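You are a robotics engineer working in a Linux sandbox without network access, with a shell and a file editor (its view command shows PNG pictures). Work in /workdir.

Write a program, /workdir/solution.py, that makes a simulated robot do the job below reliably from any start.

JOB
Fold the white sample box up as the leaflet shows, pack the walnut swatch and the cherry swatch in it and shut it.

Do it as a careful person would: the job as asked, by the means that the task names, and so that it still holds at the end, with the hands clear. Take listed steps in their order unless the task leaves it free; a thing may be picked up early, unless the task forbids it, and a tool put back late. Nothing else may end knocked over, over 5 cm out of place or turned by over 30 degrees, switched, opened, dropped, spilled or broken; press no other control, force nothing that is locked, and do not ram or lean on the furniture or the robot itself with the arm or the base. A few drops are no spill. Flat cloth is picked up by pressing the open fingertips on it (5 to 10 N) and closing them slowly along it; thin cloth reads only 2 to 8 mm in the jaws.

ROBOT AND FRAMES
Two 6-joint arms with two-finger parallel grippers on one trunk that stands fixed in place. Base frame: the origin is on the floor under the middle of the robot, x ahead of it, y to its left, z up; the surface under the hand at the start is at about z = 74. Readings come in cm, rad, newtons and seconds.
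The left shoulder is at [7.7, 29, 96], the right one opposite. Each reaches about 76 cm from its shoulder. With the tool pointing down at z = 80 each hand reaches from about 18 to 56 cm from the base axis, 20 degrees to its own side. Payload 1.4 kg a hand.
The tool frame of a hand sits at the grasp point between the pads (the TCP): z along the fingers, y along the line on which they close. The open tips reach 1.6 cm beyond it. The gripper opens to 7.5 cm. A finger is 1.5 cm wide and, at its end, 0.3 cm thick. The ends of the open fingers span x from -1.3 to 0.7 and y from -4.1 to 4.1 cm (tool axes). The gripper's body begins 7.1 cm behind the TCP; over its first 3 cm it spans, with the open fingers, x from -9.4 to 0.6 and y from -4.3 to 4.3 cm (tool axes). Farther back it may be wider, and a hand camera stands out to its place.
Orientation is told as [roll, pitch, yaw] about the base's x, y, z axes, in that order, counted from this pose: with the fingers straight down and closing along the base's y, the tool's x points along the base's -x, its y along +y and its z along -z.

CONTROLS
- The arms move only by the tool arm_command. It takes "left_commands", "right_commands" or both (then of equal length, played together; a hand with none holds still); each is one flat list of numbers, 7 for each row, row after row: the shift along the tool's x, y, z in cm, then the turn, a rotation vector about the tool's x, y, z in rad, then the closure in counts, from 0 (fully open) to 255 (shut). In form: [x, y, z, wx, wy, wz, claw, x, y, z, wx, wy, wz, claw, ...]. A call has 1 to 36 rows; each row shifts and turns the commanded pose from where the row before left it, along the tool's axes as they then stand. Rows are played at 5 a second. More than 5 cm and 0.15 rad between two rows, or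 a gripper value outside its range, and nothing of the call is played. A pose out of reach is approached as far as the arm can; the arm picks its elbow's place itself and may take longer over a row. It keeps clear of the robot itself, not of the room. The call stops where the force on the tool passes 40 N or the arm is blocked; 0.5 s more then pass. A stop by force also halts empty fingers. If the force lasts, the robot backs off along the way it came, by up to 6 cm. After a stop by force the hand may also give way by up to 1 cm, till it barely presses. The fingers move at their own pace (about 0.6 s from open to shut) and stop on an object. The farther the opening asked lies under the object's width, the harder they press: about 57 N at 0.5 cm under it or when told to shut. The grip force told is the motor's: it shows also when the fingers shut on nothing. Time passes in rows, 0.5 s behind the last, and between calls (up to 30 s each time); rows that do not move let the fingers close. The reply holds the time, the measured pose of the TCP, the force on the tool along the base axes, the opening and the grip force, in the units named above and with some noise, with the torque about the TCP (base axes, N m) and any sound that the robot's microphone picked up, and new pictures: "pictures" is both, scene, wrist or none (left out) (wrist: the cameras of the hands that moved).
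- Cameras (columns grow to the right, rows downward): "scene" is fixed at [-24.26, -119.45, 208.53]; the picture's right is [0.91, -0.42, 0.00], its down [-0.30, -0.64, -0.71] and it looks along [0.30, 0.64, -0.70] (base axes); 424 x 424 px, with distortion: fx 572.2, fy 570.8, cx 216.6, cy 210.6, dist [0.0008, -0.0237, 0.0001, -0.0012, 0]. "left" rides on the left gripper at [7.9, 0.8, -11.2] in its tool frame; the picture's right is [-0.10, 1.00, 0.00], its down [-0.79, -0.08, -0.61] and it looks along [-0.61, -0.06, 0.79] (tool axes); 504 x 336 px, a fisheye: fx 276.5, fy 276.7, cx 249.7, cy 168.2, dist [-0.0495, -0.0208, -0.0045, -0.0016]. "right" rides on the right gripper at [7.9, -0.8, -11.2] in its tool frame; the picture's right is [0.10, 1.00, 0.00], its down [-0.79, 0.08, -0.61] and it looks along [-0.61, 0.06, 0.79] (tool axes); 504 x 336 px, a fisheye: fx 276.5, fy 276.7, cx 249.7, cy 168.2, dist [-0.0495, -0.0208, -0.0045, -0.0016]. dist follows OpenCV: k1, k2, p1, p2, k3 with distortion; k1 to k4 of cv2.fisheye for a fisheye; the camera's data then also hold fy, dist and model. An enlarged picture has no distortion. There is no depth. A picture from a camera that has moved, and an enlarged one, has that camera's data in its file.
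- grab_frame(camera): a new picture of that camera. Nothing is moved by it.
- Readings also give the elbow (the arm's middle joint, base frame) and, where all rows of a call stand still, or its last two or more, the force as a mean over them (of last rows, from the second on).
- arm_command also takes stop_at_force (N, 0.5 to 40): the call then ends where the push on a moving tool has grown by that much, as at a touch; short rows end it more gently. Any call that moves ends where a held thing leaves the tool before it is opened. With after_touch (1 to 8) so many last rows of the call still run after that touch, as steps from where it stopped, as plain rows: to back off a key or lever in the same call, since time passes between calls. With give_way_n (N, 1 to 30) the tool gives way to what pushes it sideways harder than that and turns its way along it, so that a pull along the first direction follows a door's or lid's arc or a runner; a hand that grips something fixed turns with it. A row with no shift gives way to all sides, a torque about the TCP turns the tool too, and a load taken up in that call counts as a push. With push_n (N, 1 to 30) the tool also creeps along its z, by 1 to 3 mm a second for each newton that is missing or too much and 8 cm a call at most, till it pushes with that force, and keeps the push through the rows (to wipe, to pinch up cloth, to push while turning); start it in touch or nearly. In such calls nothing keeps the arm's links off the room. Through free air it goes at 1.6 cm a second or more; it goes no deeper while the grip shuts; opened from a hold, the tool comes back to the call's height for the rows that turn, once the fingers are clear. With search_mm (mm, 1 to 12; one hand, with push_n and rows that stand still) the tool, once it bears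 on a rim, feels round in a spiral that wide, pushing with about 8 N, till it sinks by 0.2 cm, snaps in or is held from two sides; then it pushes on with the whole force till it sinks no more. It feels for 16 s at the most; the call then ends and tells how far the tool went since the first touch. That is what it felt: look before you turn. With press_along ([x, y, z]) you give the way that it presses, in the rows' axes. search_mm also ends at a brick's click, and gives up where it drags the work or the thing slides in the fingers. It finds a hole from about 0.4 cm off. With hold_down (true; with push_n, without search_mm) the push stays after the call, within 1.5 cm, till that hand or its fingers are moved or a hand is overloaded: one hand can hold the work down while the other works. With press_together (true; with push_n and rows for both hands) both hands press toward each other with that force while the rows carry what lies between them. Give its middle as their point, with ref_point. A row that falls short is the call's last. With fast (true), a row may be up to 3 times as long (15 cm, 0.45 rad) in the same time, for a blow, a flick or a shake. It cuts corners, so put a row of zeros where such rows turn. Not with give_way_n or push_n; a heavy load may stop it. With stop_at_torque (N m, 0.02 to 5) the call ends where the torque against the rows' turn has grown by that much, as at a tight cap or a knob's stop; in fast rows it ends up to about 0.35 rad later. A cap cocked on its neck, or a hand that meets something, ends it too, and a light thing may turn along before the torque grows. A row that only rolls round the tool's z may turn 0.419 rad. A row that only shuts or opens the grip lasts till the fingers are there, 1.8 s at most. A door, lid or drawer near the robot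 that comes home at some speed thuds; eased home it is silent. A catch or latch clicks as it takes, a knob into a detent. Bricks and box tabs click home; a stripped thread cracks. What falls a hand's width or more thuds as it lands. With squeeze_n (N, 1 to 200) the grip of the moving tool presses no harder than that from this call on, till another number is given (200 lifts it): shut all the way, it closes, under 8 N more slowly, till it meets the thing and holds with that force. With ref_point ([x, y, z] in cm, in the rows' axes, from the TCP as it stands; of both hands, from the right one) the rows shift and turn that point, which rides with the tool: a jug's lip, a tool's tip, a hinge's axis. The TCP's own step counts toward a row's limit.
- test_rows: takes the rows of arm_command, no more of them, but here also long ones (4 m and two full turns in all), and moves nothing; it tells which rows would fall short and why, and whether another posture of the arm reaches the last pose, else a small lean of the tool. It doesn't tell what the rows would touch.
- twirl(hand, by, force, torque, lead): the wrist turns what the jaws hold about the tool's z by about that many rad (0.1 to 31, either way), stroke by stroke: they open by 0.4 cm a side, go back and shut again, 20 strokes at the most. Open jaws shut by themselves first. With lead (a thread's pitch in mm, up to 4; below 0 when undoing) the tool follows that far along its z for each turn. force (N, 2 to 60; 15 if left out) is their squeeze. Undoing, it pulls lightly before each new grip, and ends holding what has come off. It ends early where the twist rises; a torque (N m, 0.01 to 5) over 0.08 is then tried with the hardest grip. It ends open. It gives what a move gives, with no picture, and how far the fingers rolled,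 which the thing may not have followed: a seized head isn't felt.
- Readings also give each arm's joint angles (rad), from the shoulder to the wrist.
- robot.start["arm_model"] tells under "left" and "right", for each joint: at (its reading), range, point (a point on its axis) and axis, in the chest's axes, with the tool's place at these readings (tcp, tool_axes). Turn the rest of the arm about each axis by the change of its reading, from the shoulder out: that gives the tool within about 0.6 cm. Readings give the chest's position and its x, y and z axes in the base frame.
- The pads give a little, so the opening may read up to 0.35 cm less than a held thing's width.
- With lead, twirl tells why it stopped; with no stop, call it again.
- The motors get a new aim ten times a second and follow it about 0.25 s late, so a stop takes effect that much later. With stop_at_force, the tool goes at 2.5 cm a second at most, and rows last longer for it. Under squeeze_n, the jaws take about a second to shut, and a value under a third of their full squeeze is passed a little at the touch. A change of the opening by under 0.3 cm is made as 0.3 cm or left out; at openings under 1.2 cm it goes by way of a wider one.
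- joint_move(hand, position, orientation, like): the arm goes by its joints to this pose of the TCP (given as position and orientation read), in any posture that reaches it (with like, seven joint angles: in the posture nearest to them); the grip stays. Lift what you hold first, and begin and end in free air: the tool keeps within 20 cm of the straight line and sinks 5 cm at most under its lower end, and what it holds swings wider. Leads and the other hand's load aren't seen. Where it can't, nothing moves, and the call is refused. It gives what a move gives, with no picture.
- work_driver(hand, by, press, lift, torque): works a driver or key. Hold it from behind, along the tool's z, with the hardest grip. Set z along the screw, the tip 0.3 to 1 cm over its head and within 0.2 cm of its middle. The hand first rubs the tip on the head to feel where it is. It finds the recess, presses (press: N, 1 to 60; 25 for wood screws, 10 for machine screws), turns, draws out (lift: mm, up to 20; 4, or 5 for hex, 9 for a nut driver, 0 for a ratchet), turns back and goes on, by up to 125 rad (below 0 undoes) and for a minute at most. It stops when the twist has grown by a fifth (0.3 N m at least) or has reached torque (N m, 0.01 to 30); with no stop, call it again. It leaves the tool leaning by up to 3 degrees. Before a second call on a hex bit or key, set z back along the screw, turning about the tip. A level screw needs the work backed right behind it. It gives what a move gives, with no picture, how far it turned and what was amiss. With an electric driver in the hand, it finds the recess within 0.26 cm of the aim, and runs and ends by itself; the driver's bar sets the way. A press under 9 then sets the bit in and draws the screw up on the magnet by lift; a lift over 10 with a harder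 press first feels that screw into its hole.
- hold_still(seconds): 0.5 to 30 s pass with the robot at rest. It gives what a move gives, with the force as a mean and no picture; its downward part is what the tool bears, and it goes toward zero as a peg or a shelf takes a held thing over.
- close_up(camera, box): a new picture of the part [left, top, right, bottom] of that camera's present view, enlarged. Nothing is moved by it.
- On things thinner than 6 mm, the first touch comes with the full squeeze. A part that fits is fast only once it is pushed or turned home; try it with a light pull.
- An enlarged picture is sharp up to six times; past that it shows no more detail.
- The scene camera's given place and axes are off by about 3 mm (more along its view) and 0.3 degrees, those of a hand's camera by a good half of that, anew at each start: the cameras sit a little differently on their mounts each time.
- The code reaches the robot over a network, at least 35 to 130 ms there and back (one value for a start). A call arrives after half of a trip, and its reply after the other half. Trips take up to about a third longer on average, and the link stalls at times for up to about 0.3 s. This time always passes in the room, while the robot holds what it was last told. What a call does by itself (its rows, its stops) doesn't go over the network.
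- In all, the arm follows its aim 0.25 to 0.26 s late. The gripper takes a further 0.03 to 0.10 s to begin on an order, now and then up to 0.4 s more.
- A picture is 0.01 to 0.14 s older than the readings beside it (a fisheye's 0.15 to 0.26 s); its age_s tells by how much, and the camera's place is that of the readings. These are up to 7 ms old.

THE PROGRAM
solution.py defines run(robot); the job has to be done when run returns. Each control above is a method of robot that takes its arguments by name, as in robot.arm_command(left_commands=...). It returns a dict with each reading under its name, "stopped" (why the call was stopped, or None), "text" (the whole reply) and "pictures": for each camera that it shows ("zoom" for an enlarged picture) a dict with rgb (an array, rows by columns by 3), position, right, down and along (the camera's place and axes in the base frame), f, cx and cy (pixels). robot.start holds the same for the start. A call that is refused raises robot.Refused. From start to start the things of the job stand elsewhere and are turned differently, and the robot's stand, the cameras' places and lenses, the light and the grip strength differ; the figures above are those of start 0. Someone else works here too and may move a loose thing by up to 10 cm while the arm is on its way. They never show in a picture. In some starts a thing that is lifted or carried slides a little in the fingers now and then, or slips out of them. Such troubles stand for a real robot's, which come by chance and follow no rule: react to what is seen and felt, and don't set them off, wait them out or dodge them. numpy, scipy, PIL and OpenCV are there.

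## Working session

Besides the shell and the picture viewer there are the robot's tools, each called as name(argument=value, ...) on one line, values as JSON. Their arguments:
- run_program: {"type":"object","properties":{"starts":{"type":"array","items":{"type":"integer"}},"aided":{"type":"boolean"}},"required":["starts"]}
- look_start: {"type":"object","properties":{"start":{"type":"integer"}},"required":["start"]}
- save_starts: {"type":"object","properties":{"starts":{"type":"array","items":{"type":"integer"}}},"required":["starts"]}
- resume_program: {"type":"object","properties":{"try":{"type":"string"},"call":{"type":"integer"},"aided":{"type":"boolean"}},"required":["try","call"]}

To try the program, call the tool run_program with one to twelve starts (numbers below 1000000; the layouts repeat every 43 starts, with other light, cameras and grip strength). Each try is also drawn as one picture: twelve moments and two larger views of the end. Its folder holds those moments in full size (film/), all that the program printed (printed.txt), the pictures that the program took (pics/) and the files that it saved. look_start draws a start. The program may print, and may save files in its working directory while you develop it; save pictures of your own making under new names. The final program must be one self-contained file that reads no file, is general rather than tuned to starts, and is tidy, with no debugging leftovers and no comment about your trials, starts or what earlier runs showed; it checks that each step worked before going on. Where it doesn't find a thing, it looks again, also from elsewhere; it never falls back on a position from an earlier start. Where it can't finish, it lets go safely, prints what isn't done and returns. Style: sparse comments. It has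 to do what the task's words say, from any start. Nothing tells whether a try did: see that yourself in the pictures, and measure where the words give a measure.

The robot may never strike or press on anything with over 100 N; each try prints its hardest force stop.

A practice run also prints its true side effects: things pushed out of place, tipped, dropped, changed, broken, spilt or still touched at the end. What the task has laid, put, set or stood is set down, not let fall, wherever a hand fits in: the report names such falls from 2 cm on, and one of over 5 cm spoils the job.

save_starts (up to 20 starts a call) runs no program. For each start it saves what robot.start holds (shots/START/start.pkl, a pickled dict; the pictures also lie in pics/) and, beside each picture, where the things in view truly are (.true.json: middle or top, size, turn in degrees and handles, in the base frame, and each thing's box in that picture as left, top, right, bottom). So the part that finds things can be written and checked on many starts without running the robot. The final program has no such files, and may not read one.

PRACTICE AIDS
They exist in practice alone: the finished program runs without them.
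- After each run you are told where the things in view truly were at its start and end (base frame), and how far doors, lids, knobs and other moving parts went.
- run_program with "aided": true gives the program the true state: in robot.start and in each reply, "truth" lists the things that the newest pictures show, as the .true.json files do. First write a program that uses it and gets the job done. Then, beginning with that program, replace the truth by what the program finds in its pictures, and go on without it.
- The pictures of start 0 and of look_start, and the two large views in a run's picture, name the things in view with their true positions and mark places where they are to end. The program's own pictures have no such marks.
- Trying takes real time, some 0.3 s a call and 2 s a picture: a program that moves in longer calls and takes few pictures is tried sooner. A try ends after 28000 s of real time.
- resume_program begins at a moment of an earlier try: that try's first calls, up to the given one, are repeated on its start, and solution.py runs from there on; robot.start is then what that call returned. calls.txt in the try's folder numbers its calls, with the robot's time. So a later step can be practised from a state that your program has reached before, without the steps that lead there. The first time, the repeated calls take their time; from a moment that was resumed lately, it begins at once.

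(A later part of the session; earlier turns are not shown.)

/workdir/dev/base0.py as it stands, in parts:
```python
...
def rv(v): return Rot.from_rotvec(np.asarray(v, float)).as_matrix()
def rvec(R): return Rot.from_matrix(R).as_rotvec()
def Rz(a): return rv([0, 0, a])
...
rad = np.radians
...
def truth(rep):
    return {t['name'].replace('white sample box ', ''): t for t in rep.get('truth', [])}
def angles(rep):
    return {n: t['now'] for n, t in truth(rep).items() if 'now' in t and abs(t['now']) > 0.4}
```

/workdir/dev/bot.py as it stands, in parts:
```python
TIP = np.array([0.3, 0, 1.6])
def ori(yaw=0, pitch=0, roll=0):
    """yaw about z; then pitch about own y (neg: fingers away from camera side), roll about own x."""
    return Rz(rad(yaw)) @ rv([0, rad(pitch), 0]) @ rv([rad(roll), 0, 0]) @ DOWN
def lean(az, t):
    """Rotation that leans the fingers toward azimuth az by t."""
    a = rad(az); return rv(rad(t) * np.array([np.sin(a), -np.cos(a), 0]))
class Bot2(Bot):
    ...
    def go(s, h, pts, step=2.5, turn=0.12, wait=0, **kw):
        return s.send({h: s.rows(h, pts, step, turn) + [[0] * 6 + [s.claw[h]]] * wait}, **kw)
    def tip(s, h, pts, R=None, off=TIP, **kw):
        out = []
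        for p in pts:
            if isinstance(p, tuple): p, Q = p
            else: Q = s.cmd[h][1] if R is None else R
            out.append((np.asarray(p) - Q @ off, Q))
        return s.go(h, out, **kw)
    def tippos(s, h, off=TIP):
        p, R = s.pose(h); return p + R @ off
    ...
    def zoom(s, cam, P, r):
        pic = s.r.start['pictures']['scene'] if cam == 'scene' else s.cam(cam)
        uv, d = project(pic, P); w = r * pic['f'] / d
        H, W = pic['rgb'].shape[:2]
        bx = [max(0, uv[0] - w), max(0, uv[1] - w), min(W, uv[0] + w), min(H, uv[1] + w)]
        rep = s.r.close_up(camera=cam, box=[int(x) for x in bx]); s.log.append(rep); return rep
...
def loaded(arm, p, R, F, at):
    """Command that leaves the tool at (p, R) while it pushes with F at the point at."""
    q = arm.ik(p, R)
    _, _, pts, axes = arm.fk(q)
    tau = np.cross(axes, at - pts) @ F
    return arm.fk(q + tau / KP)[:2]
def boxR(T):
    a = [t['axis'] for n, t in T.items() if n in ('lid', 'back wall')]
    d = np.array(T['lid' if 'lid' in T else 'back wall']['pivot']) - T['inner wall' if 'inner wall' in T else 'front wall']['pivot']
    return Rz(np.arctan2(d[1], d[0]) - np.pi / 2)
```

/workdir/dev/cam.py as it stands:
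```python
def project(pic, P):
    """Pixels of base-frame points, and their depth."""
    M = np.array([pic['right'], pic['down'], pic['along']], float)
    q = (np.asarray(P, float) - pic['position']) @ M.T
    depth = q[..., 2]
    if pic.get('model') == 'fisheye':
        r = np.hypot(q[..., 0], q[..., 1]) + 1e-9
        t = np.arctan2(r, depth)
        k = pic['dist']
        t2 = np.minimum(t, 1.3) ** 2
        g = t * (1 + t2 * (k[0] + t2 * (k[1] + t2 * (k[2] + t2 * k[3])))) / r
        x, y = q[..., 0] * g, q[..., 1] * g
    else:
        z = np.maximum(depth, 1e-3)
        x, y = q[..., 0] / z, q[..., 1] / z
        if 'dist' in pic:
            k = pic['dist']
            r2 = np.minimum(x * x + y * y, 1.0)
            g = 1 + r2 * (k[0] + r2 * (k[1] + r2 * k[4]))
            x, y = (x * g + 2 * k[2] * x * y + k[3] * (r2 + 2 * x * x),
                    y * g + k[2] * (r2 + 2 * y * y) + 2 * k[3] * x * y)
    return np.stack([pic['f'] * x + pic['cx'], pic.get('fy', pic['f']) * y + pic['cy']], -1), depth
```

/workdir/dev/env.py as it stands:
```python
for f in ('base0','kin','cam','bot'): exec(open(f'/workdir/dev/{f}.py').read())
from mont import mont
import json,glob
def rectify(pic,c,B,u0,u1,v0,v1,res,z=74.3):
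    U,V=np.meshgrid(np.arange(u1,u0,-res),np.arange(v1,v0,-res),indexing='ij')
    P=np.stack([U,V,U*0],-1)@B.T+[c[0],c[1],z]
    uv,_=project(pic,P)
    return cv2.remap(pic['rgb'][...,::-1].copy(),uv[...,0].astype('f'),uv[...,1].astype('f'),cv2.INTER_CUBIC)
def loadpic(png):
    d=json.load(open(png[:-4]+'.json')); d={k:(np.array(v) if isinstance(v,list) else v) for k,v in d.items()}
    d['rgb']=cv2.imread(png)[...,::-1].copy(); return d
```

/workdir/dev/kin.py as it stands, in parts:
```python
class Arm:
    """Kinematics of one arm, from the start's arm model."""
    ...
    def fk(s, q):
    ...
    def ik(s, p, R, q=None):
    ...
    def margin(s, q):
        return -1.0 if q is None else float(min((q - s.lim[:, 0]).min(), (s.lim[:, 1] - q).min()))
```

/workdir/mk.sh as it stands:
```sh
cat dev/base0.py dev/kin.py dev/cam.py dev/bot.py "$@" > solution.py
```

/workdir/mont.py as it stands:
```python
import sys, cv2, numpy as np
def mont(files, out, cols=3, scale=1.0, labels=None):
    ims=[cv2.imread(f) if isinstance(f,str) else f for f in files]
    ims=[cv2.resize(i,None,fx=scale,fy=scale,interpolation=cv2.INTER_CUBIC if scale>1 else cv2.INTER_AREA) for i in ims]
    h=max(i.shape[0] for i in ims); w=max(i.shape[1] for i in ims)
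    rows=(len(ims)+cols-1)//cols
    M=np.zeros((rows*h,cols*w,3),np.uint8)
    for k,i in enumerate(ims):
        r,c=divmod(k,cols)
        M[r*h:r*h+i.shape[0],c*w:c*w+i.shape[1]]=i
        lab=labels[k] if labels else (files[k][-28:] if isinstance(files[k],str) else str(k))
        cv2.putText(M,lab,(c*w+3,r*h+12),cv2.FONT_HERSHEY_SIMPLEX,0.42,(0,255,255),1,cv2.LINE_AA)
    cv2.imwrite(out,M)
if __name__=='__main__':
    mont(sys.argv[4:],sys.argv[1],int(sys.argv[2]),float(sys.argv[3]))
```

run_program(starts=[11], aided=true)

```text
start 11: the program ran to its end; ended at 34 s after 23 calls; force stops 0; side effects: sample box is still touched; sample box lid is still touched; picture: runs/010_start11/film.png
truly, at the start (base frame, cm): white sample box middle [41.9, 12.7, 74.1], turned -3.0 degrees; walnut swatch middle [37.3, -25.7, 74.8], turned -38.0 degrees; white sample box inside top [41.9, 12.9, 74.3], turned -3.0 degrees; cherry swatch middle [58.8, -20.7, 74.8], turned 63.0 degrees; white sample box left side middle [29.9, 13.2, 74.1], turned to 0.0 degrees (shut 90.0, open 0.0); white sample box left front ear middle [29.5, 2.5, 74.1], turned to -0.0 degrees (shut 90.0, open 0.0); white sample box left back ear middle [30.4, 23.7, 74.1], turned to 0.0 degrees (shut 90.0, open 0.0); white sample box front wall middle [41.5, 2.2, 74.1], turned to -0.0 degrees (shut 90.0, open 0.0); white sample box back wall middle [42.4, 23.2, 74.1], turned to -0.0 degrees (shut 90.0, open 0.0); white sample box wall top middle [41.3, -0.5, 74.1], turned to -0.0 degrees (shut 90.0, open 0.0); white sample box inner wall middle [41.2, -3.2, 74.1], turned to 0.0 degrees (shut 90.0, open 0.0); white sample box left lid wing middle [31.9, 34.0, 74.1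], turned to 0.0 degrees (shut 90.0, open 0.0); white sample box right side middle [53.9, 12.1, 74.1], turned to 0.0 degrees (shut 90.0, open 0.0); white sample box lid middle [42.8, 33.2, 74.1], turned to 0.0 degrees (shut 90.0, open 0.0); white sample box right front ear middle [53.4, 1.4, 74.1], turned to -0.0 degrees (shut 90.0, open 0.0); white sample box right back ear middle [54.4, 22.6, 74.1], turned to 0.0 degrees (shut 90.0, open 0.0)
truly, at the end (base frame, cm): white sample box middle [42.0, 12.7, 74.1], turned -2.0 degrees; walnut swatch middle [37.3, -25.7, 74.8], turned -38.0 degrees; white sample box inside top [42.0, 12.9, 74.3], turned -2.0 degrees; cherry swatch middle [58.8, -20.7, 74.8], turned 63.0 degrees; white sample box back wall middle [42.4, 23.2, 74.1], turned to -0.0 degrees (shut 90.0, open 0.0); white sample box left front ear middle [29.5, 2.5, 74.2], turned to -0.0 degrees (shut 90.0, open 0.0); white sample box left side middle [30.0, 13.2, 74.2], turned to 1.0 degrees (shut 90.0, open 0.0); white sample box lid middle [42.8, 33.2, 74.1], turned to 0.0 degrees (shut 90.0, open 0.0); white sample box right back ear middle [54.4, 22.6, 74.2], turned to 1.2 degrees (shut 90.0, open 0.0); white sample box front wall middle [41.5, 2.2, 74.2], turned to -0.0 degrees (shut 90.0, open 0.0); white sample box right lid wing middle [53.9, 33.0, 74.2], turned to 0.2 degrees (shut 90.0, open 0.0); white sample box wall top middle [41.4, -0.5, 74.2], turned to -0.0 degrees (shut 90.0, open 0.0); white sample box left back ear middle [30.4, 23.7, 74.2], turned to 1.0 degrees (shut 90.0, open 0.0); white sample box right side middle [54.0, 12.2, 74.1], turned to 0.0 degrees (shut 90.0, open 0.0); white sample box inner wall middle [41.3, -3.2, 74.2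], turned to -0.0 degrees (shut 90.0, open 0.0); white sample box left lid wing middle [31.9, 34.0, 74.2], turned to 0.1 degrees (shut 90.0, open 0.0)
truly, parts that move: white sample box left side turns from 90 (shut) to 0 (open) degrees: 0 at the start, 0 to 3.3 on the way, 1 at the end; white sample box left front ear turns from 90 (shut) to 0 (open) degrees: -0 at the start, -0 to -0 on the way, -0 at the end; white sample box left back ear turns from 90 (shut) to 0 (open) degrees: 0 at the start, 0 to 1 on the way, 1 at the end; white sample box front wall turns from 90 (shut) to 0 (open) degrees: -0 at the start, -0 to -0 on the way, -0 at the end; white sample box back wall turns from 90 (shut) to 0 (open) degrees: -0 at the start, -0 to 1.1 on the way, -0 at the end; white sample box wall top turns from 90 (shut) to 0 (open) degrees: -0 at the start, -0 to -0 on the way, -0 at the end; white sample box inner wall turns from 90 (shut) to 0 (open) degrees: 0 at the start, 0 to 0 on the way, -0 at the end; white sample box left lid wing turns from 90 (shut) to 0 (open) degrees: 0 at the start, 0 to 0.1 on the way, 0.1 at the end
5 l [ 2.46 10.99  0.36] F [0.6, -1.6, 4.3] {} ([41.9, 12.7], -3.0, 0)
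12 l [ 2.39 10.97  0.2 ] F [0.5, -1.9, 13.7] {} ([41.9, 12.7], -3.0, 0)
25 l [ 2.1  10.97 -0.09] F [0.1, -1.4, 23.4] {} ([41.9, 12.7], -3.0, 0)
 r [-16.17  -6.87   1.79] F [-0.6, -2.6, 0.7] {} ([41.9, 12.7], -3.0, 0)
 r [-16.29  -6.72   0.5 ] F [-0.3, 0.1, 4.2] {} ([41.9, 12.7], -3.0, 0)
 r [-15.74  -6.87   0.47] F [-1.8, -2.5, 2.9] {} ([41.9, 12.7], -3.0, 0)
3 r [-14.6   -6.76   0.51] F [-2.4, 0.4, 3.2] {} ([41.9, 12.7], -3.0, 0)
6 r [-14.47  -6.81   0.56] F [-7.3, -3.3, 1.0] {} ([41.9, 12.7], -3.0, 0)
0 r [-14.43  -6.84   0.65] F [-6.4, -3.4, -0.9] {'left side': 0.6} ([42.0, 12.7], -2.0, 0)
5 r [-14.41  -6.81   0.79] F [-4.8, -0.6, -1.4] {'left side': 1.3} ([42.0, 12.7], -2.0, 0)
10 r [-14.4   -6.8    0.87] F [-2.9, 0.7, -1.6] {'left side': 1.8} ([42.0, 12.7], -2.0, 0)
15 r [-14.42  -6.79   1.25] F [-2.2, 2.0, -2.9] {'back wall': 1.1, 'left side': 3.3, 'right back ear': 1.1, 'left back ear': 0.8} ([42.0, 12.7], -2.0, 1)
20 r [-12.95  -6.81   1.81] F [0.7, -0.2, -1.5] {'left side': 1.0, 'right back ear': 1.2, 'left back ear': 1.0} ([42.0, 12.7], -2.0, 0)
30 r [-12.57  -6.51   2.9 ] F [-0.2, -0.1, -0.4] {'left side': 1.0, 'right back ear': 1.2, 'left back ear': 1.0} ([42.0, 12.7], -2.0, 0)
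45 r [-12.9   -6.5    3.89] F [1.7, 2.1, -1.1] {'left side': 1.0, 'right back ear': 1.2, 'left back ear': 1.0} ([42.0, 12.7], -2.0, 0)
60 r [-12.18  -6.58   4.59] F [-1.2, 0.0, 0.7] {'right back ear': 1.2, 'left side': 1.0, 'left back ear': 1.0} ([42.0, 12.7], -2.0, 0)
75 r [-10.98  -6.47   5.56] F [-0.8, -1.2, -1.0] {'right back ear': 1.2, 'left side': 1.0, 'left back ear': 1.0} ([42.0, 12.7], -2.0, 0)
90 r [-9.6  -6.3   6.25] F [-1.5, -0.9, 0.6] {'right back ear': 1.2, 'left side': 1.0, 'left back ear': 1.0} ([42.0, 12.7], -2.0, 0)
back r [-15.    -6.78   3.4 ] F [1.4, 3.2, -0.5] {'left side': 1.0, 'right back ear': 1.2, 'left back ear': 1.0} ([42.0, 12.7], -2.0, 0)
```

```bash
cd /workdir; cat >> dev/bot.py <<'E'
class Exp(Bot2):
    def __init__(s, robot):
        Bot2.__init__(s, robot)
        s.T = truth(robot.start); s.frame(robot.start)
    def frame(s, rep):
        T = truth(rep); box = T['white sample box']
        s.c = np.array([*box['centre'][:2], 74.0])
        try: s.B = boxR(T)
        except KeyError: s.B = Rz(rad(box['yaw']))
    def at(s, u, v, z): return s.c + s.B @ [u, v, z]
    def loc(s, h, off=TIP): return s.B.T @ (s.tippos(h, off) - s.c)
    def st(s, h, tag='', off=TIP):
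        t = truth(s.last).get('white sample box')
        a = ' '.join(''.join(w[0] for w in k.split()).upper() + ('L' if k == 'lid' else '') + '=%.0f' % v for k, v in sorted(angles(s.last).items()) if abs(v) > 1.5)
        print(tag, h[0], s.loc(h, off).round(1), 'F', np.round(s.B.T @ s.last[h + '_wrist_force']).astype(int), a, t and (*t['centre'][:2], t['yaw'], t['tilt']))
    def push(s, h, path, R, off=TIP, **kw):
        pts = []
        for item in path:
            P, F = s.at(*item[0]), np.array(item[1], float)
            Q = item[2] if len(item) > 2 else R
            pts.append(loaded(s.arm[h], P - s.B @ Q @ off, s.B @ Q, s.B @ F, P))
        return s.go(h, pts, **kw)
    def move(s, h, path, R, off=TIP, **kw):
        return s.tip(h, [s.at(*p) for p in path], s.B @ R, off, **kw)
    def save(s): pickle.dump((s.trace, s.log), open('log.pkl', 'wb'))
E
cat > dev/e6.py <<'E'
def run(robot):
    b = Exp(robot)
    RL = ori(0, -15)
    b.move('left', [(5, 6, 10), (5, 6, 1)], RL)
    b.push('left', [((5, 6, 0.2), (0, 0, -28))], RL, step=0.8); b.st('left')
    RR = lean(0, 15) @ ori(90); v = -6
    off = np.array([0.1, 3.75, 1.6])
    b.move('right', [(-16, -14, 10), (-16, v, 1.5)], RR, off, pictures='both')
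    b.push('right', [((-16, v, 0), (0, 0, -3))], RR, off, step=0.5)
    z0 = b.loc('right', off)[2]
    b.push('right', [((-14.4, v, z0), (0, 0, -3)), ((-14.4, v, z0), (10, 0, -2))], RR, off, step=0.5); b.st('right', 'pre', off)
    for a, fu, fz in ((0, 10, 3), (8, 10, 3), (15, 8, 3), (25, 5, 2), (40, 3, 1), (55, 2, 0)):
        b.push('right', [((-9.7 - 4.7 * np.cos(rad(a)), v, z0 + 4.0 * np.sin(rad(a))), (fu, 0, fz))], RR, off, step=0.5); b.st('right', a, off)
        if a in (25,): b.zoom('right', b.at(-12, -5, 1), 6)
    RR = lean(0, 0) @ ori(90)
    b.move('right', [(-15, v, z0 + 2.5)], RR, off); b.st('right', 'back', off)
    for u in (-10.5, -9, -7.5, -6, -4.5):
        b.move('right', [(u, v, z0 + 2.0)], RR, off, step=1); b.st('right', u, off)
        b.move('right', [(-14, v, z0 + 2.0)], RR, off, step=1); b.st('right', 'back', off)
    b.last = robot.hold_still(seconds=20); b.st('right', 'wait', off)
    b.save()
E
sh mk.sh dev/e6.py
```

```text
(no output)
```

run_program(starts=[11], aided=true)

```text
start 11: the program ran to its end; ended at 55 s after 24 calls; force stops 0; side effects: sample box is still touched; sample box back is still touched; picture: runs/011_start11/film.png
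truly, at the start (base frame, cm): white sample box middle [41.9, 12.7, 74.1], turned -3.0 degrees; walnut swatch middle [37.3, -25.7, 74.8], turned -38.0 degrees; white sample box inside top [41.9, 12.9, 74.3], turned -3.0 degrees; cherry swatch middle [58.8, -20.7, 74.8], turned 63.0 degrees; white sample box left side middle [29.9, 13.2, 74.1], turned to 0.0 degrees (shut 90.0, open 0.0); white sample box left front ear middle [29.5, 2.5, 74.1], turned to -0.0 degrees (shut 90.0, open 0.0); white sample box left back ear middle [30.4, 23.7, 74.1], turned to 0.0 degrees (shut 90.0, open 0.0); white sample box front wall middle [41.5, 2.2, 74.1], turned to -0.0 degrees (shut 90.0, open 0.0); white sample box back wall middle [42.4, 23.2, 74.1], turned to -0.0 degrees (shut 90.0, open 0.0); white sample box wall top middle [41.3, -0.5, 74.1], turned to -0.0 degrees (shut 90.0, open 0.0); white sample box inner wall middle [41.2, -3.2, 74.1], turned to 0.0 degrees (shut 90.0, open 0.0); white sample box left lid wing middle [31.9, 34.0, 74.1], turned to 0.0 degrees (shut 90.0, open 0.0); white sample box right side middle [53.9, 12.1, 74.1], turned to 0.0 degrees (shut 90.0, open 0.0); white sample box lid middle [42.8, 33.2, 74.1], turned to 0.0 degrees (shut 90.0, open 0.0); white sample box right front ear middle [53.4, 1.4, 74.1], turned to -0.0 degrees (shut 90.0, open 0.0); white sample box right back ear middle [54.4, 22.6, 74.1], turned to 0.0 degrees (shut 90.0, open 0.0)
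truly, at the end (base frame, cm): white sample box middle [42.3, 12.6, 74.1], turned -1.0 degrees; walnut swatch middle [37.3, -25.7, 74.8], turned -38.0 degrees; white sample box inside top [42.3, 12.8, 74.3], turned -1.0 degrees; cherry swatch middle [58.8, -20.7, 74.8], turned 63.0 degrees; white sample box back wall middle [42.6, 23.2, 74.1], turned to 0.0 degrees (shut 90.0, open 0.0); white sample box left front ear middle [30.1, 2.1, 74.2], turned to -0.0 degrees (shut 90.0, open 0.0); white sample box left side middle [30.3, 12.9, 74.2], turned to 0.2 degrees (shut 90.0, open 0.0); white sample box right back ear middle [54.6, 22.9, 74.2], turned to 0.1 degrees (shut 90.0, open 0.0); white sample box right side middle [54.4, 12.4, 74.2], turned to 0.1 degrees (shut 90.0, open 0.0); white sample box front wall middle [42.1, 2.1, 74.2], turned to -0.0 degrees (shut 90.0, open 0.0); white sample box wall top middle [42.1, -0.6, 74.2], turned to -0.0 degrees (shut 90.0, open 0.0); white sample box lid middle [42.8, 33.2, 74.2], turned to 0.0 degrees (shut 90.0, open 0.0); white sample box inner wall middle [42.0, -3.2, 74.2], turned to -0.0 degrees (shut 90.0, open 0.0); white sample box right lid wing middle [53.8, 33.2, 74.2], turned to 0.1 degrees (shut 90.0, open 0.0); white sample box left back ear middle [30.6, 23.4, 74.2], turned to 0.1 degrees (shut 90.0, open 0.0); white sample box right front ear middle [54.1, 1.6, 74.2], turned to -0.0 degrees (shut 90.0, open 0.0)
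truly, parts that move: white sample box left side turns from 90 (shut) to 0 (open) degrees: 0 at the start, 0 to 8.3 on the way, 0.2 at the end; white sample box left front ear turns from 90 (shut) to 0 (open) degrees: -0 at the start, -0 to -0 on the way, -0 at the end; white sample box left back ear turns from 90 (shut) to 0 (open) degrees: 0 at the start, 0 to 0.1 on the way, 0.1 at the end; white sample box front wall turns from 90 (shut) to 0 (open) degrees: -0 at the start, -0 to -0 on the way, -0 at the end; white sample box back wall turns from 90 (shut) to 0 (open) degrees: -0 at the start, -0 to 0.1 on the way, 0 at the end; white sample box wall top turns from 90 (shut) to 0 (open) degrees: -0 at the start, -0 to -0 on the way, -0 at the end; white sample box inner wall turns from 90 (shut) to 0 (open) degrees: 0 at the start, 0 to 0 on the way, -0 at the end; white sample box left lid wing turns from 90 (shut) to 0 (open) degrees: 0 at the start, 0 to 0 on the way, 0 at the end
3, 12.6, -1.0, 0)
8 r [-13.7  -6.6   1. ] F [-7 -1 -2] LS=5 (42.3, 12.6, -1.0, 0)
15 r [-13.7  -6.6   1.3] F [-7 -2 -2] LS=8 (42.3, 12.6, -1.0, 0)
25 r [-11.7  -6.2   2.2] F [ 2  0 -1]  (42.3, 12.6, -1.0, 0)
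40 r [-11.6  -6.    3.1] F [0 1 0]  (42.3, 12.6, -1.0, 0)
55 r [-11.4  -6.    3.8] F [-1 -2  0]  (42.3, 12.6, -1.0, 0)
back r [-15.2  -5.8   3.6] F [-1 -1  0]  (42.3, 12.6, -1.0, 0)
   !! right hand out of reach, approached as far as the arm can: row 1 (row 1: the arm would meet the other arm; short by 0.3 cm and 0.0 rad)
-10.5 r [-14.6  -5.9   3.5] F [-1 -4 -1]  (42.3, 12.6, -1.0, 0)
   !! right hand out of reach, approached as far as the arm can: row 1 (row 1: the arm would meet the other arm; short by 0.5 cm and 0.0 rad)
back r [-14.5  -5.8   3.4] F [-2 -2  0]  (42.3, 12.6, -1.0, 0)
   !! right hand out of reach, approached as far as the arm can: row 1 (row 1: the arm would meet the other arm; short by 0.9 cm and 0.0 rad)
-9 r [-14.5  -5.8   3.4] F [-1 -2  0]  (42.3, 12.6, -1.0, 0)
   !! right hand out of reach, approached as far as the arm can: row 1 (row 1: the arm would meet the other arm; short by 0.4 cm and 0.0 rad)
back r [-14.4  -5.8   3.3] F [-1 -1  0]  (42.3, 12.6, -1.0, 0)
   !! right hand out of reach, approached as far as the arm can: row 1 (row 1: the arm would meet the other arm; short by 1.0 cm and 0.0 rad)
-7.5 r [-14.4  -5.9   3.3] F [-1 -1 -1]  (42.3, 12.6, -1.0, 0)
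   !! right hand out of reach, approached as far as the arm can: row 1 (row 1: the arm would meet the other arm; short by 1.0 cm and 0.0 rad)
back r [-14.4  -5.9   3.3] F [-1 -1  0]  (42.3, 12.6, -1.0, 0)
   !! right hand out of reach, approached as far as the arm can: row 1 (row 1: the arm would meet the other arm; short by 0.9 cm and 0.0 rad)
-6 r [-14.4  -5.9   3.3] F [-1 -1  0]  (42.3, 12.6, -1.0, 0)
   !! right hand out of reach, approached as far as the arm can: row 1 (row 1: the arm would meet the other arm; short by 1.0 cm and 0.0 rad)
back r [-14.4  -5.9   3.3] F [-2 -2  0]  (42.3, 12.6, -1.0, 0)
   !! right hand out of reach, approached as far as the arm can: row 1 (row 1: the arm would meet the other arm; short by 1.0 cm and 0.0 rad)
-4.5 r [-14.4  -5.9   3.3] F [-1 -2  0]  (42.3, 12.6, -1.0, 0)
   !! right hand out of reach, approached as far as the arm can: row 1 (row 1: the arm would meet the other arm; short by 0.9 cm and 0.0 rad)
back r [-14.4  -5.9   3.3] F [-1 -1  0]  (42.3, 12.6, -1.0, 0)
wait r [-14.4  -5.8   3.3] F [-1 -1  1]  (42.3, 12.6, -1.0, 0)
```

```bash
cd /workdir
cat > dev/e7.py <<'E'
def run(robot):
    b = Exp(robot)
    RL = ori(-90, -25)
    b.move('left', [(4, 5, 10), (4, 5, 1)], RL)
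    b.push('left', [((4, 5, 0.2), (0, 0, -28))], RL, step=0.8); b.st('left')
    # right front ear from its end
    RR = lean(90, 5) @ ori(0); u = -12
    off = np.array([0.1, -3.75, 1.6])
    b.move('right', [(u, -22, 10), (u, -15.2, 1.5)], RR, off, pictures='both')
    b.push('right', [((u, -15.2, 0), (0, 0, -3))], RR, off, step=0.5)
    z0 = b.loc('right', off)[2]
    b.push('right', [((u, -13.6, z0), (0, 0, -3)), ((u, -13.6, z0), (0, 6, -2))], RR, off, step=0.5); b.st('right', 'pre', off)
    v0 = b.loc('right', off)[1]
    path = []
    for a in (0, 10, 20, 30, 40, 50):
        s, c = np.sin(rad(a)), np.cos(rad(a))
        path.append(((u, v0 + 5.8 - 5.8 * c, z0 + 5.8 * s), (0, 6 * c + 1.5 * s, -6 * s + 1.5 * c)))
    b.push('right', path, RR, off, step=2); b.st('right', 'up', off)
    b.zoom('right', b.at(-12, -10, 1), 6)
    b.move('right', [(u, -17, z0 + 3)], RR, off); b.st('right', 'back', off)
    b.move('right', [(u, -17, 10)], RR, off)
    # near side
    RR = lean(0, 5) @ ori(90); v = -3
    off = np.array([0.1, 3.75, 1.6])
    b.move('right', [(-16, -14, 10), (-16, v, 10), (-16, v, 1.5)], RR, off)
    b.push('right', [((-16, v, 0), (0, 0, -3))], RR, off, step=0.5)
    z0 = b.loc('right', off)[2]
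    b.push('right', [((-14.4, v, z0), (0, 0, -3)), ((-14.4, v, z0), (11, 0, -2))], RR, off, step=0.5); b.st('right', 'pre', off)
    u0 = b.loc('right', off)[0]
    path = []
    for a in (0, 15, 30, 45):
        s, c = np.sin(rad(a)), np.cos(rad(a))
        path.append(((u0 + 4.7 - 4.7 * c, v, z0 + 4.7 * s), (11 * c + 3 * s, 0, -11 * s + 3 * c)))
    b.push('right', path, RR, off, step=3); b.st('right', 'up', off)
    b.zoom('right', b.at(-12, v, 1), 6)
    b.move('right', [(-16, v, z0 + 2.5)], RR, off); b.st('right', 'back', off)
    b.save()
E
sh mk.sh dev/e7.py
```

```text
(no output)
```

run_program(starts=[11], aided=true)

```text
start 11: the program ran to its end; ended at 38 s after 15 calls; force stops 0; side effects: sample box is still touched; sample box left side is still touched; picture: runs/012_start11/film.png
truly, at the start (base frame, cm): white sample box middle [41.9, 12.7, 74.1], turned -3.0 degrees; walnut swatch middle [37.3, -25.7, 74.8], turned -38.0 degrees; white sample box inside top [41.9, 12.9, 74.3], turned -3.0 degrees; cherry swatch middle [58.8, -20.7, 74.8], turned 63.0 degrees; white sample box left side middle [29.9, 13.2, 74.1], turned to 0.0 degrees (shut 90.0, open 0.0); white sample box left front ear middle [29.5, 2.5, 74.1], turned to -0.0 degrees (shut 90.0, open 0.0); white sample box left back ear middle [30.4, 23.7, 74.1], turned to 0.0 degrees (shut 90.0, open 0.0); white sample box front wall middle [41.5, 2.2, 74.1], turned to -0.0 degrees (shut 90.0, open 0.0); white sample box back wall middle [42.4, 23.2, 74.1], turned to -0.0 degrees (shut 90.0, open 0.0); white sample box wall top middle [41.3, -0.5, 74.1], turned to -0.0 degrees (shut 90.0, open 0.0); white sample box inner wall middle [41.2, -3.2, 74.1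], turned to 0.0 degrees (shut 90.0, open 0.0); white sample box left lid wing middle [31.9, 34.0, 74.1], turned to 0.0 degrees (shut 90.0, open 0.0); white sample box right side middle [53.9, 12.1, 74.1], turned to 0.0 degrees (shut 90.0, open 0.0); white sample box lid middle [42.8, 33.2, 74.1], turned to 0.0 degrees (shut 90.0, open 0.0); white sample box right front ear middle [53.4, 1.4, 74.1], turned to -0.0 degrees (shut 90.0, open 0.0); white sample box right back ear middle [54.4, 22.6, 74.1], turned to 0.0 degrees (shut 90.0, open 0.0)
truly, at the end (base frame, cm): white sample box middle [41.9, 12.8, 74.1], turned -3.0 degrees; walnut swatch middle [37.3, -25.7, 74.8], turned -38.0 degrees; white sample box inside top [41.9, 13.0, 74.3], turned -3.0 degrees; cherry swatch middle [58.8, -20.7, 74.8], turned 63.0 degrees; white sample box left side middle [29.9, 13.5, 74.2], turned to 0.0 degrees (shut 90.0, open 0.0); white sample box left front ear middle [29.3, 2.9, 74.8], turned to 12.5 degrees (shut 90.0, open 0.0); white sample box back wall middle [42.5, 23.3, 74.1], turned to 0.2 degrees (shut 90.0, open 0.0); white sample box right back ear middle [54.5, 22.6, 74.2], turned to 0.2 degrees (shut 90.0, open 0.0); white sample box right side middle [53.9, 12.1, 74.2], turned to 0.2 degrees (shut 90.0, open 0.0); white sample box front wall middle [41.3, 2.3, 74.2], turned to -0.0 degrees (shut 90.0, open 0.0); white sample box wall top middle [41.1, -0.4, 74.2], turned to -0.0 degrees (shut 90.0, open 0.0); white sample box lid middle [43.1, 33.3, 74.2], turned to -0.1 degrees (shut 90.0, open 0.0); white sample box left back ear middle [30.5, 24.0, 74.2], turned to 0.1 degrees (shut 90.0, open 0.0); white sample box inner wall middle [41.0, -3.0, 74.2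], turned to -0.0 degrees (shut 90.0, open 0.0); white sample box right lid wing middle [54.1, 33.0, 74.2], turned to 0.0 degrees (shut 90.0, open 0.0); white sample box right front ear middle [53.2, 1.4, 74.2], turned to -0.0 degrees (shut 90.0, open 0.0)
truly, parts that move: white sample box left side turns from 90 (shut) to 0 (open) degrees: 0 at the start, 0 to 0 on the way, 0 at the end; white sample box left front ear turns from 90 (shut) to 0 (open) degrees: -0 at the start, -0.1 to 34.9 on the way, 12.5 at the end; white sample box left back ear turns from 90 (shut) to 0 (open) degrees: 0 at the start, 0 to 0.1 on the way, 0.1 at the end; white sample box front wall turns from 90 (shut) to 0 (open) degrees: -0 at the start, -0 to -0 on the way, -0 at the end; white sample box back wall turns from 90 (shut) to 0 (open) degrees: -0 at the start, -0 to 0.2 on the way, 0.2 at the end; white sample box wall top turns from 90 (shut) to 0 (open) degrees: -0 at the start, -0 to -0 on the way, -0 at the end; white sample box inner wall turns from 90 (shut) to 0 (open) degrees: 0 at the start, 0 to 0 on the way, -0 at the end; white sample box left lid wing turns from 90 (shut) to 0 (open) degrees: 0 at the start, 0 to 0 on the way, -0 at the end
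 l [ 2.8  5.4 -0.2] F [-4  0 27]  (41.9, 12.7, -3.0, 0)
pre r [-11.8 -12.6   0.4] F [-1 -6  2]  (41.9, 12.7, -3.0, 0)
up r [-12.1 -11.3   3.8] F [-1 -6  2] LFE=35 (41.9, 12.8, -3.0, 0)
back r [-12.2 -17.3   2.8] F [1 2 0] LFE=12 (41.9, 12.8, -3.0, 0)
   !! right hand out of reach, approached as far as the arm can: row 19 (row 19: the arm would meet the other arm; short by 2.2 cm and 0.0 rad)
   !! right hand out of reach, approached as far as the arm can: row 16 (row 16: the arm would meet the other arm; short by 0.4 cm and 0.017 rad)
pre r [-14.5  -4.    0.5] F [-6  2  4] LFE=12 (41.9, 12.8, -3.0, 0)
   !! right hand out of reach, approached as far as the arm can: row 1 (row 1: the arm would meet the other arm; short by 2.5 cm and 0.087 rad)
up r [-14.5  -4.    0.5] F [-7  1  5] LFE=12 (41.9, 12.8, -3.0, 0)
   !! right hand out of reach, approached as far as the arm can: row 1 (row 1: the arm would meet the other arm; short by 1.2 cm and 0.017 rad)
back r [-14.5  -4.    0.5] F [-5  1  4] LFE=12 (41.9, 12.8, -3.0, 0)
```

```bash
cd /workdir
cat > dev/e8.py <<'E'
def run(robot):
    import re
    b = Bot2(robot); rng = np.random.default_rng(1); data = []
    for claw, pl, Rl in [(0, [40, 10, 84], ori(0, -15)), (255, [38, 5, 84], ori(-90, -20)), (0, [36, 5, 84], ori(-80, -10)), (255, [36, 8, 84], lean(-90, 30) @ ori(0))]:
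        b.claw = {'left': claw, 'right': claw}
        b.go('right', [([35, -30, 92], ori(0))], wait=3)
        b.go('left', [(pl, Rl)], wait=3)
        n = 0
        while n < 70:
            R = lean(rng.uniform(-30, 150), rng.uniform(0, 45)) @ ori(rng.uniform(-70, 140))
            az = rad(rng.uniform(20, 160)); d = np.array([np.cos(az), np.sin(az), 0])
            end = np.array(pl) + rng.uniform(-5, 5, 3) + [0, 0, rng.uniform(-3, 5)]
            p0 = end - 24 * d
            q = b.arm['right'].ik(p0, R); q1 = b.arm['right'].ik(end - 6 * d, R, q)
            if min(b.arm['right'].margin(q), b.arm['right'].margin(q1)) < 0.05: continue
            p, Q = b.cmd['right']
            rows = [[*(Q.T @ (p0 - p)), *rvec(Q.T @ R), claw]] + [[*(R.T @ d * 0.7), 0, 0, 0, claw]] * 35
            t = robot.test_rows(right_commands=[float(x) for r in rows for x in r])['text']
            m = re.search(r'\(row (\d+): (.*?);(.*?);', t); n += 1
            if m: data.append((claw, b.q('left'), b.cmd['left'], p0, d, R, int(m.group(1)), m.group(2), m.group(3)))
    # platform
    b.go('left', [([30, 50, 96], ori(0))])
    for claw in (0, 255):
        b.claw['right'] = claw; b.go('right', [b.cmd['right']], wait=3)
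        n = 0
        while n < 70:
            R = lean(rng.uniform(-90, 150), rng.uniform(0, 50)) @ ori(rng.uniform(-70, 140))
            d = np.array([-1., 0, 0]); p0 = np.array([36, rng.uniform(-25, 10), rng.uniform(72, 84)])
            q = b.arm['right'].ik(p0, R)
            if b.arm['right'].margin(q) < 0.05: continue
            p, Q = b.cmd['right']
            rows = [[*(Q.T @ (p0 - p)), *rvec(Q.T @ R), claw]] + [[*(R.T @ d * 0.7), 0, 0, 0, claw]] * 35
            t = robot.test_rows(right_commands=[float(x) for r in rows for x in r])['text']
            m = re.search(r'\(row (\d+): (.*?);(.*?);', t); n += 1
            if m: data.append((claw, b.q('left'), b.cmd['left'], p0, d, R, int(m.group(1)), m.group(2), m.group(3)))
    pickle.dump(data, open('log.pkl', 'wb'))
E
sh mk.sh dev/e8.py
```

```text
(no output)
```

run_program(starts=[11], aided=true)

```text
start 11: the program ran to its end; ended at 82 s after 431 calls; force stops 0; side effects: none; picture: runs/013_start11/film.png
truly, at the start (base frame, cm): white sample box middle [41.9, 12.7, 74.1], turned -3.0 degrees; walnut swatch middle [37.3, -25.7, 74.8], turned -38.0 degrees; white sample box inside top [41.9, 12.9, 74.3], turned -3.0 degrees; cherry swatch middle [58.8, -20.7, 74.8], turned 63.0 degrees; white sample box left side middle [29.9, 13.2, 74.1], turned to 0.0 degrees (shut 90.0, open 0.0); white sample box left front ear middle [29.5, 2.5, 74.1], turned to -0.0 degrees (shut 90.0, open 0.0); white sample box left back ear middle [30.4, 23.7, 74.1], turned to 0.0 degrees (shut 90.0, open 0.0); white sample box front wall middle [41.5, 2.2, 74.1], turned to -0.0 degrees (shut 90.0, open 0.0); white sample box back wall middle [42.4, 23.2, 74.1], turned to -0.0 degrees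 (shut 90.0, open 0.0); white sample box wall top middle [41.3, -0.5, 74.1], turned to -0.0 degrees (shut 90.0, open 0.0); white sample box inner wall middle [41.2, -3.2, 74.1], turned to 0.0 degrees (shut 90.0, open 0.0); white sample box left lid wing middle [31.9, 34.0, 74.1], turned to 0.0 degrees (shut 90.0, open 0.0); white sample box right side middle [53.9, 12.1, 74.1], turned to 0.0 degrees (shut 90.0, open 0.0); white sample box lid middle [42.8, 33.2, 74.1], turned to 0.0 degrees (shut 90.0, open 0.0); white sample box right front ear middle [53.4, 1.4, 74.1], turned to -0.0 degrees (shut 90.0, open 0.0); white sample box right back ear middle [54.4, 22.6, 74.1], turned to 0.0 degrees (shut 90.0, open 0.0)
truly, at the end (base frame, cm): white sample box middle [41.9, 12.7, 74.1], turned -3.0 degrees; walnut swatch middle [37.3, -25.7, 74.8], turned -38.0 degrees; white sample box inside top [41.9, 12.9, 74.3], turned -3.0 degrees; cherry swatch middle [58.8, -20.7, 74.8], turned 63.0 degrees; white sample box lid flap middle [43.3, 42.7, 74.1], turned to 0.0 degrees (shut 90.0, open 0.0); white sample box left lid wing middle [31.9, 34.0, 74.1], turned to 0.0 degrees (shut 90.0, open 0.0); white sample box lid middle [42.8, 33.2, 74.1], turned to 0.0 degrees (shut 90.0, open 0.0); white sample box inner wall middle [41.2, -3.2, 74.1], turned to 0.0 degrees (shut 90.0, open 0.0); white sample box left back ear middle [30.4, 23.7, 74.1], turned to 0.0 degrees (shut 90.0, open 0.0); white sample box wall top middle [41.3, -0.5, 74.1], turned to -0.0 degrees (shut 90.0, open 0.0); white sample box right lid wing middle [53.9, 33.0, 74.1], turned to 0.0 degrees (shut 90.0, open 0.0); white sample box back wall middle [42.4, 23.2, 74.1], turned to -0.0 degrees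 (shut 90.0, open 0.0); white sample box front wall middle [41.5, 2.2, 74.1], turned to -0.0 degrees (shut 90.0, open 0.0); white sample box left front ear middle [29.5, 2.5, 74.1], turned to -0.0 degrees (shut 90.0, open 0.0); white sample box right front ear middle [53.4, 1.4, 74.1], turned to -0.0 degrees (shut 90.0, open 0.0); white sample box right back ear middle [54.4, 22.6, 74.1], turned to 0.0 degrees (shut 90.0, open 0.0)
truly, parts that move: white sample box left side turns from 90 (shut) to 0 (open) degrees: 0 at the start, 0 to 0 on the way, 0 at the end; white sample box left front ear turns from 90 (shut) to 0 (open) degrees: -0 at the start, -0 to -0 on the way, -0 at the end; white sample box left back ear turns from 90 (shut) to 0 (open) degrees: 0 at the start, 0 to 0 on the way, 0 at the end; white sample box front wall turns from 90 (shut) to 0 (open) degrees: -0 at the start, -0 to -0 on the way, -0 at the end; white sample box back wall turns from 90 (shut) to 0 (open) degrees: -0 at the start, -0 to -0 on the way, -0 at the end; white sample box wall top turns from 90 (shut) to 0 (open) degrees: -0 at the start, -0 to -0 on the way, -0 at the end; white sample box inner wall turns from 90 (shut) to 0 (open) degrees: 0 at the start, 0 to 0 on the way, 0 at the end; white sample box left lid wing turns from 90 (shut) to 0 (open) degrees: 0 at the start, 0 to 0 on the way, 0 at the end
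```

```bash
cd /workdir; cat > dev/body.py <<'E'
def hand_balls(half):
    """Balls (x, y, z, r) that cover a hand in its tool frame, for fingers half apart."""
    out = []
    for sg in (-1, 1):
        for x, y, z, r in ((0.1, 0.15, 1.1, 0.5), (-0.1, 0.25, 0.1, 0.7), (-1.2, 0.3, -0.4, 0.7),
                           (-0.3, 0.5, -1.5, 0.9), (-2.2, 0.5, -1.7, 0.9), (-0.5, 0.9, -3.3, 1.2),
                           (-3.2, 0.9, -3.5, 1.2), (-0.7, 1.3, -5.2, 1.3), (-3.4, 1.3, -5.2, 1.3),
                           (-6.0, 1.3, -5.3, 1.3), (-8.3, 1.3, -5.5, 1.2)):
            out.append((x, sg * (half + y), z, r))
    for x in (-0.5, -4.4, -8.3):
        for y in (-3.3, 0, 3.3):
            out.append((x, y, -7.6, 1.3))
    out += [(-4.4, 0, -10.5, 3.2), (-4.4, 0, -13.5, 3.2), (-4.4, 0, -16.5, 3.4), (-8, 0, -10.5, 1.8)]
    out += [(1, 0, -12.2, 0.7), (3.5, 0, -12.2, 0.7), (6, 0, -12.2, 0.7), (8.6, 0, -12.2, 1.9)]
    return np.array(out)


def arm_balls(arm, q, half):
    p, R, pts, axes = arm.fk(q)
    H = hand_balls(half)
    out = [np.c_[H[:, :3] @ R.T + p, H[:, 3]]]
    fore = pts[3] - pts[2]
    bend = pts[2] + rv(-0.24 * axes[2]) @ fore * 0.24 / 0.97 * 0 + 0
    side = np.cross(axes[2], fore) / np.linalg.norm(fore)
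    knee = pts[2] + 0.057 * fore - 5.8 * side
    out_dir = pts[4] - pts[5] - axes[5] * ((pts[4] - pts[5]) @ axes[5])
    out_dir /= np.linalg.norm(out_dir)
    for a, b, n, r in ((pts[1], pts[2], 6, 3.8), (pts[2], knee, 2, 4.2), (knee, pts[3], 8, 3.2),
                       (pts[3], pts[4] + 1.5 * out_dir, 3, 3.4)):
        out.append(np.c_[np.linspace(a, b, n), np.full(n, r)])
    return np.vstack(out)


def gap(A, B):
    return float((np.linalg.norm(A[:, None, :3] - B[None, :, :3], axis=2) - A[:, None, 3] - B[None, :, 3]).min())


def slab_gap(A, lo, hi):
    d = np.maximum(np.maximum(np.asarray(lo) - A[:, :3], A[:, :3] - np.asarray(hi)), 0)
    return float((np.linalg.norm(d, axis=1) - A[:, 3]).min())
E
python3 - <<'E'
exec(open('dev/env.py').read()); exec(open('dev/body.py').read())
import collections
st=pickle.load(open('shots/11/start.pkl','rb')); A={h:Arm(st,h) for h in ('left','right')}
D=pickle.load(open('runs/013_start11/log.pkl','rb'))
print(collections.Counter(d[7] for d in D))
q=A['left'].at; p,R,pts,ax=A['left'].fk(q); print(arm_balls(A['left'],q,0)[-19:].round(1)[[5,7,8,15,18]])
res=collections.defaultdict(list);pl=[]
for claw,ql,cl,p0,d,R,row,why,short in D:
    if row<3: continue
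    half=3.75*(claw==0)
    q=A['right'].ik(p0+d*0.7*(row-1.5),R)
    if q is None: continue
    X=arm_balls(A['right'],q,half)
    if 'other arm' in why:
        Y=arm_balls(A['left'],ql,half)
        G=np.linalg.norm(X[:,None,:3]-Y[None,:,:3],axis=2)-X[:,None,3]-Y[None,:,3]
        i,j=np.unravel_index(G.argmin(),G.shape)
        def nm(i): return 'fing' if i<22 else 'rail' if i<31 else 'mot' if i<35 else 'cam' if i<39 else 'upper' if i<47 else 'fore' if i<55 else 'wrist'
        res[tuple(sorted((nm(i),nm(j))))].append(G.min())
    elif 'body' in why: pl.append(X)
for k,v in res.items(): print(k,len(v),np.percentile(v,[0,25,50,75,100]).round(1))
from scipy.optimize import least_squares
f=lambda x:[slab_gap(X,[-10,-45,x[1]],[x[0],45,x[2]])-x[3] for X in pl]
r=least_squares(f,[16,77,83,0.5],loss='soft_l1'); print(len(pl),r.x,np.percentile(r.fun,[0,10,50,90,100]))
E
```

```text
Counter({'the arm would meet the other arm': 204, "the arm would meet the robot's body": 177, 'joint 6 at its end (1 is at the shoulder)': 5, 'joint 3 at its end (1 is at the shoulder)': 2, "the arm can't take that pose from this posture": 1})
[[ 14.1  25.1 121.3   3.8]
 [ 14.9  24.6 127.2   4.2]
 [ 14.9  24.6 127.2   3.2]
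 [ 35.6  12.  123.3   3.2]
 [ 40.3   9.1 115.9   3.4]]
('wrist', 'wrist') 9 [0.7 1.  1.7 1.8 2.5]
('fing', 'fing') 34 [-2.  -1.5 -0.9 -0.2  0.9]
('fing', 'mot') 16 [-3.8 -2.  -1.6 -0.6  0.8]
('fing', 'rail') 69 [-2.2 -1.6 -0.9  0.1  2. ]
('mot', 'rail') 10 [-3.1 -1.8 -1.6 -1.3 -0.1]
('cam', 'cam') 2 [-2.6 -2.3 -1.9 -1.5 -1.1]
('cam', 'mot') 4 [-1.8 -1.5 -1.3 -0.6  1. ]
('rail', 'rail') 22 [-1.7 -1.   0.3  1.1  2.1]
('cam', 'fing') 7 [-2.3 -1.3 -1.1 -0.4  0.4]
('fing', 'wrist') 3 [0.2 0.3 0.4 1.1 1.7]
('cam', 'rail') 7 [-2.3 -2.  -1.1 -0.7  0.9]
('mot', 'wrist') 7 [0.  0.6 0.8 1.5 2.2]
('rail', 'wrist') 7 [-1.1 -0.3  0.1  0.3  0.7]
('cam', 'wrist') 4 [-0.1 -0.   0.1  0.2  0.3]
('fore', 'wrist') 1 [1.8 1.8 1.8 1.8 1.8]
133 [13.62 79.71 83.7   2.68] [-2.05 -0.63  0.01  0.59  4.01]
```

```bash
cd /workdir; python3 - <<'E'
exec(open('dev/env.py').read()); exec(open('dev/body.py').read())
st=pickle.load(open('shots/11/start.pkl','rb')); A={h:Arm(st,h) for h in ('left','right')}
D=pickle.load(open('runs/013_start11/log.pkl','rb'))
S=[]
def frames(arm,q):
    p,R,pts,ax=arm.fk(q); fore=pts[3]-pts[2]; side=np.cross(ax[2],fore)/np.linalg.norm(fore)
    o=pts[4]-pts[5]-ax[5]*((pts[4]-pts[5])@ax[5]); o/=np.linalg.norm(o)
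    return p,R,pts,ax,side,o
for claw,ql,cl,p0,d,R,row,why,short in D:
    if row<3 or 'meet' not in why: continue
    q=A['right'].ik(p0+d*0.7*(row-1.5),R)
    if q is None: continue
    S.append((3.75*(claw==0),frames(A['right'],q),frames(A['left'],A['left'].ik(*cl,ql)) if 'other' in why else None))
def balls(x,half,F):
    p,R,pts,ax,side,o=F
    H=[]
    for sg in (-1,1):
        for t in np.linspace(0,1,4):
            H.append((x[0]*t,sg*(half+x[1]*t+0.1),1.2+t*(x[2]-1.2),0.4+t*(x[3]-0.4)))
            H.append((x[4]*t,sg*(half+x[5]*t+0.1),1.2+t*(x[6]-1.2),0.4+t*(x[7]-0.4)))
    for xx in (-4.4-x[8],-4.4+x[8]):
        for y in np.linspace(-x[9],x[9],4): H.append((xx,y,x[10],x[11]))
    for z in (x[12],-13.5,-16.5): H.append((-4.4,0,z,x[13]))
    H.append((x[14],0,x[15],x[16])); H.append((3.5,0,-12.2,x[17]))
    H=np.array(H); out=[np.c_[H[:,:3]@R.T+p,H[:,3]]]
    out.append(np.c_[np.linspace(pts[3],pts[4]+x[18]*o,3),np.full(3,x[19])])
    out.append(np.c_[np.linspace(pts[2]-5.8*side,pts[3],8),np.full(8,x[20])])
    return np.vstack(out)
x0=np.array([-0.7,1.2,-5,1.2,-6,1.2,-5,1.2,4,3.3,-8.1,1,-10.5,3.1,8.6,-12.2,1.7,0.6,1.5,3.4,3.2, 16,78,84,0.5])
def f(x):
    r=[]
    for half,F,G in S:
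        X=balls(x,half,F)
        r.append((gap(X,balls(x,half,G)) if G else slab_gap(X,[-10,-45,x[22]],[x[21],45,x[23]]))-x[24])
    return np.r_[r,0.3*(x-x0)]
from scipy.optimize import least_squares
r=least_squares(f,x0,loss='soft_l1',f_scale=0.3,max_nfev=25); print(r.x.round(1)); print(np.percentile(r.fun[:len(S)],[0,2,10,50,90,98,100]))
E
```

```text
[  2.    1.9  -5.1   1.1  -6.9   2.2  -4.4   1.2   4.8   5.7  -6.7   1.1 -13.5   2.9  11.  -11.7   1.1   1.3   3.1   3.8   4.8  17.3  77.8  86.9  -1. ]
[-1.68 -0.86 -0.46 -0.05  0.47  0.9   1.69]
```

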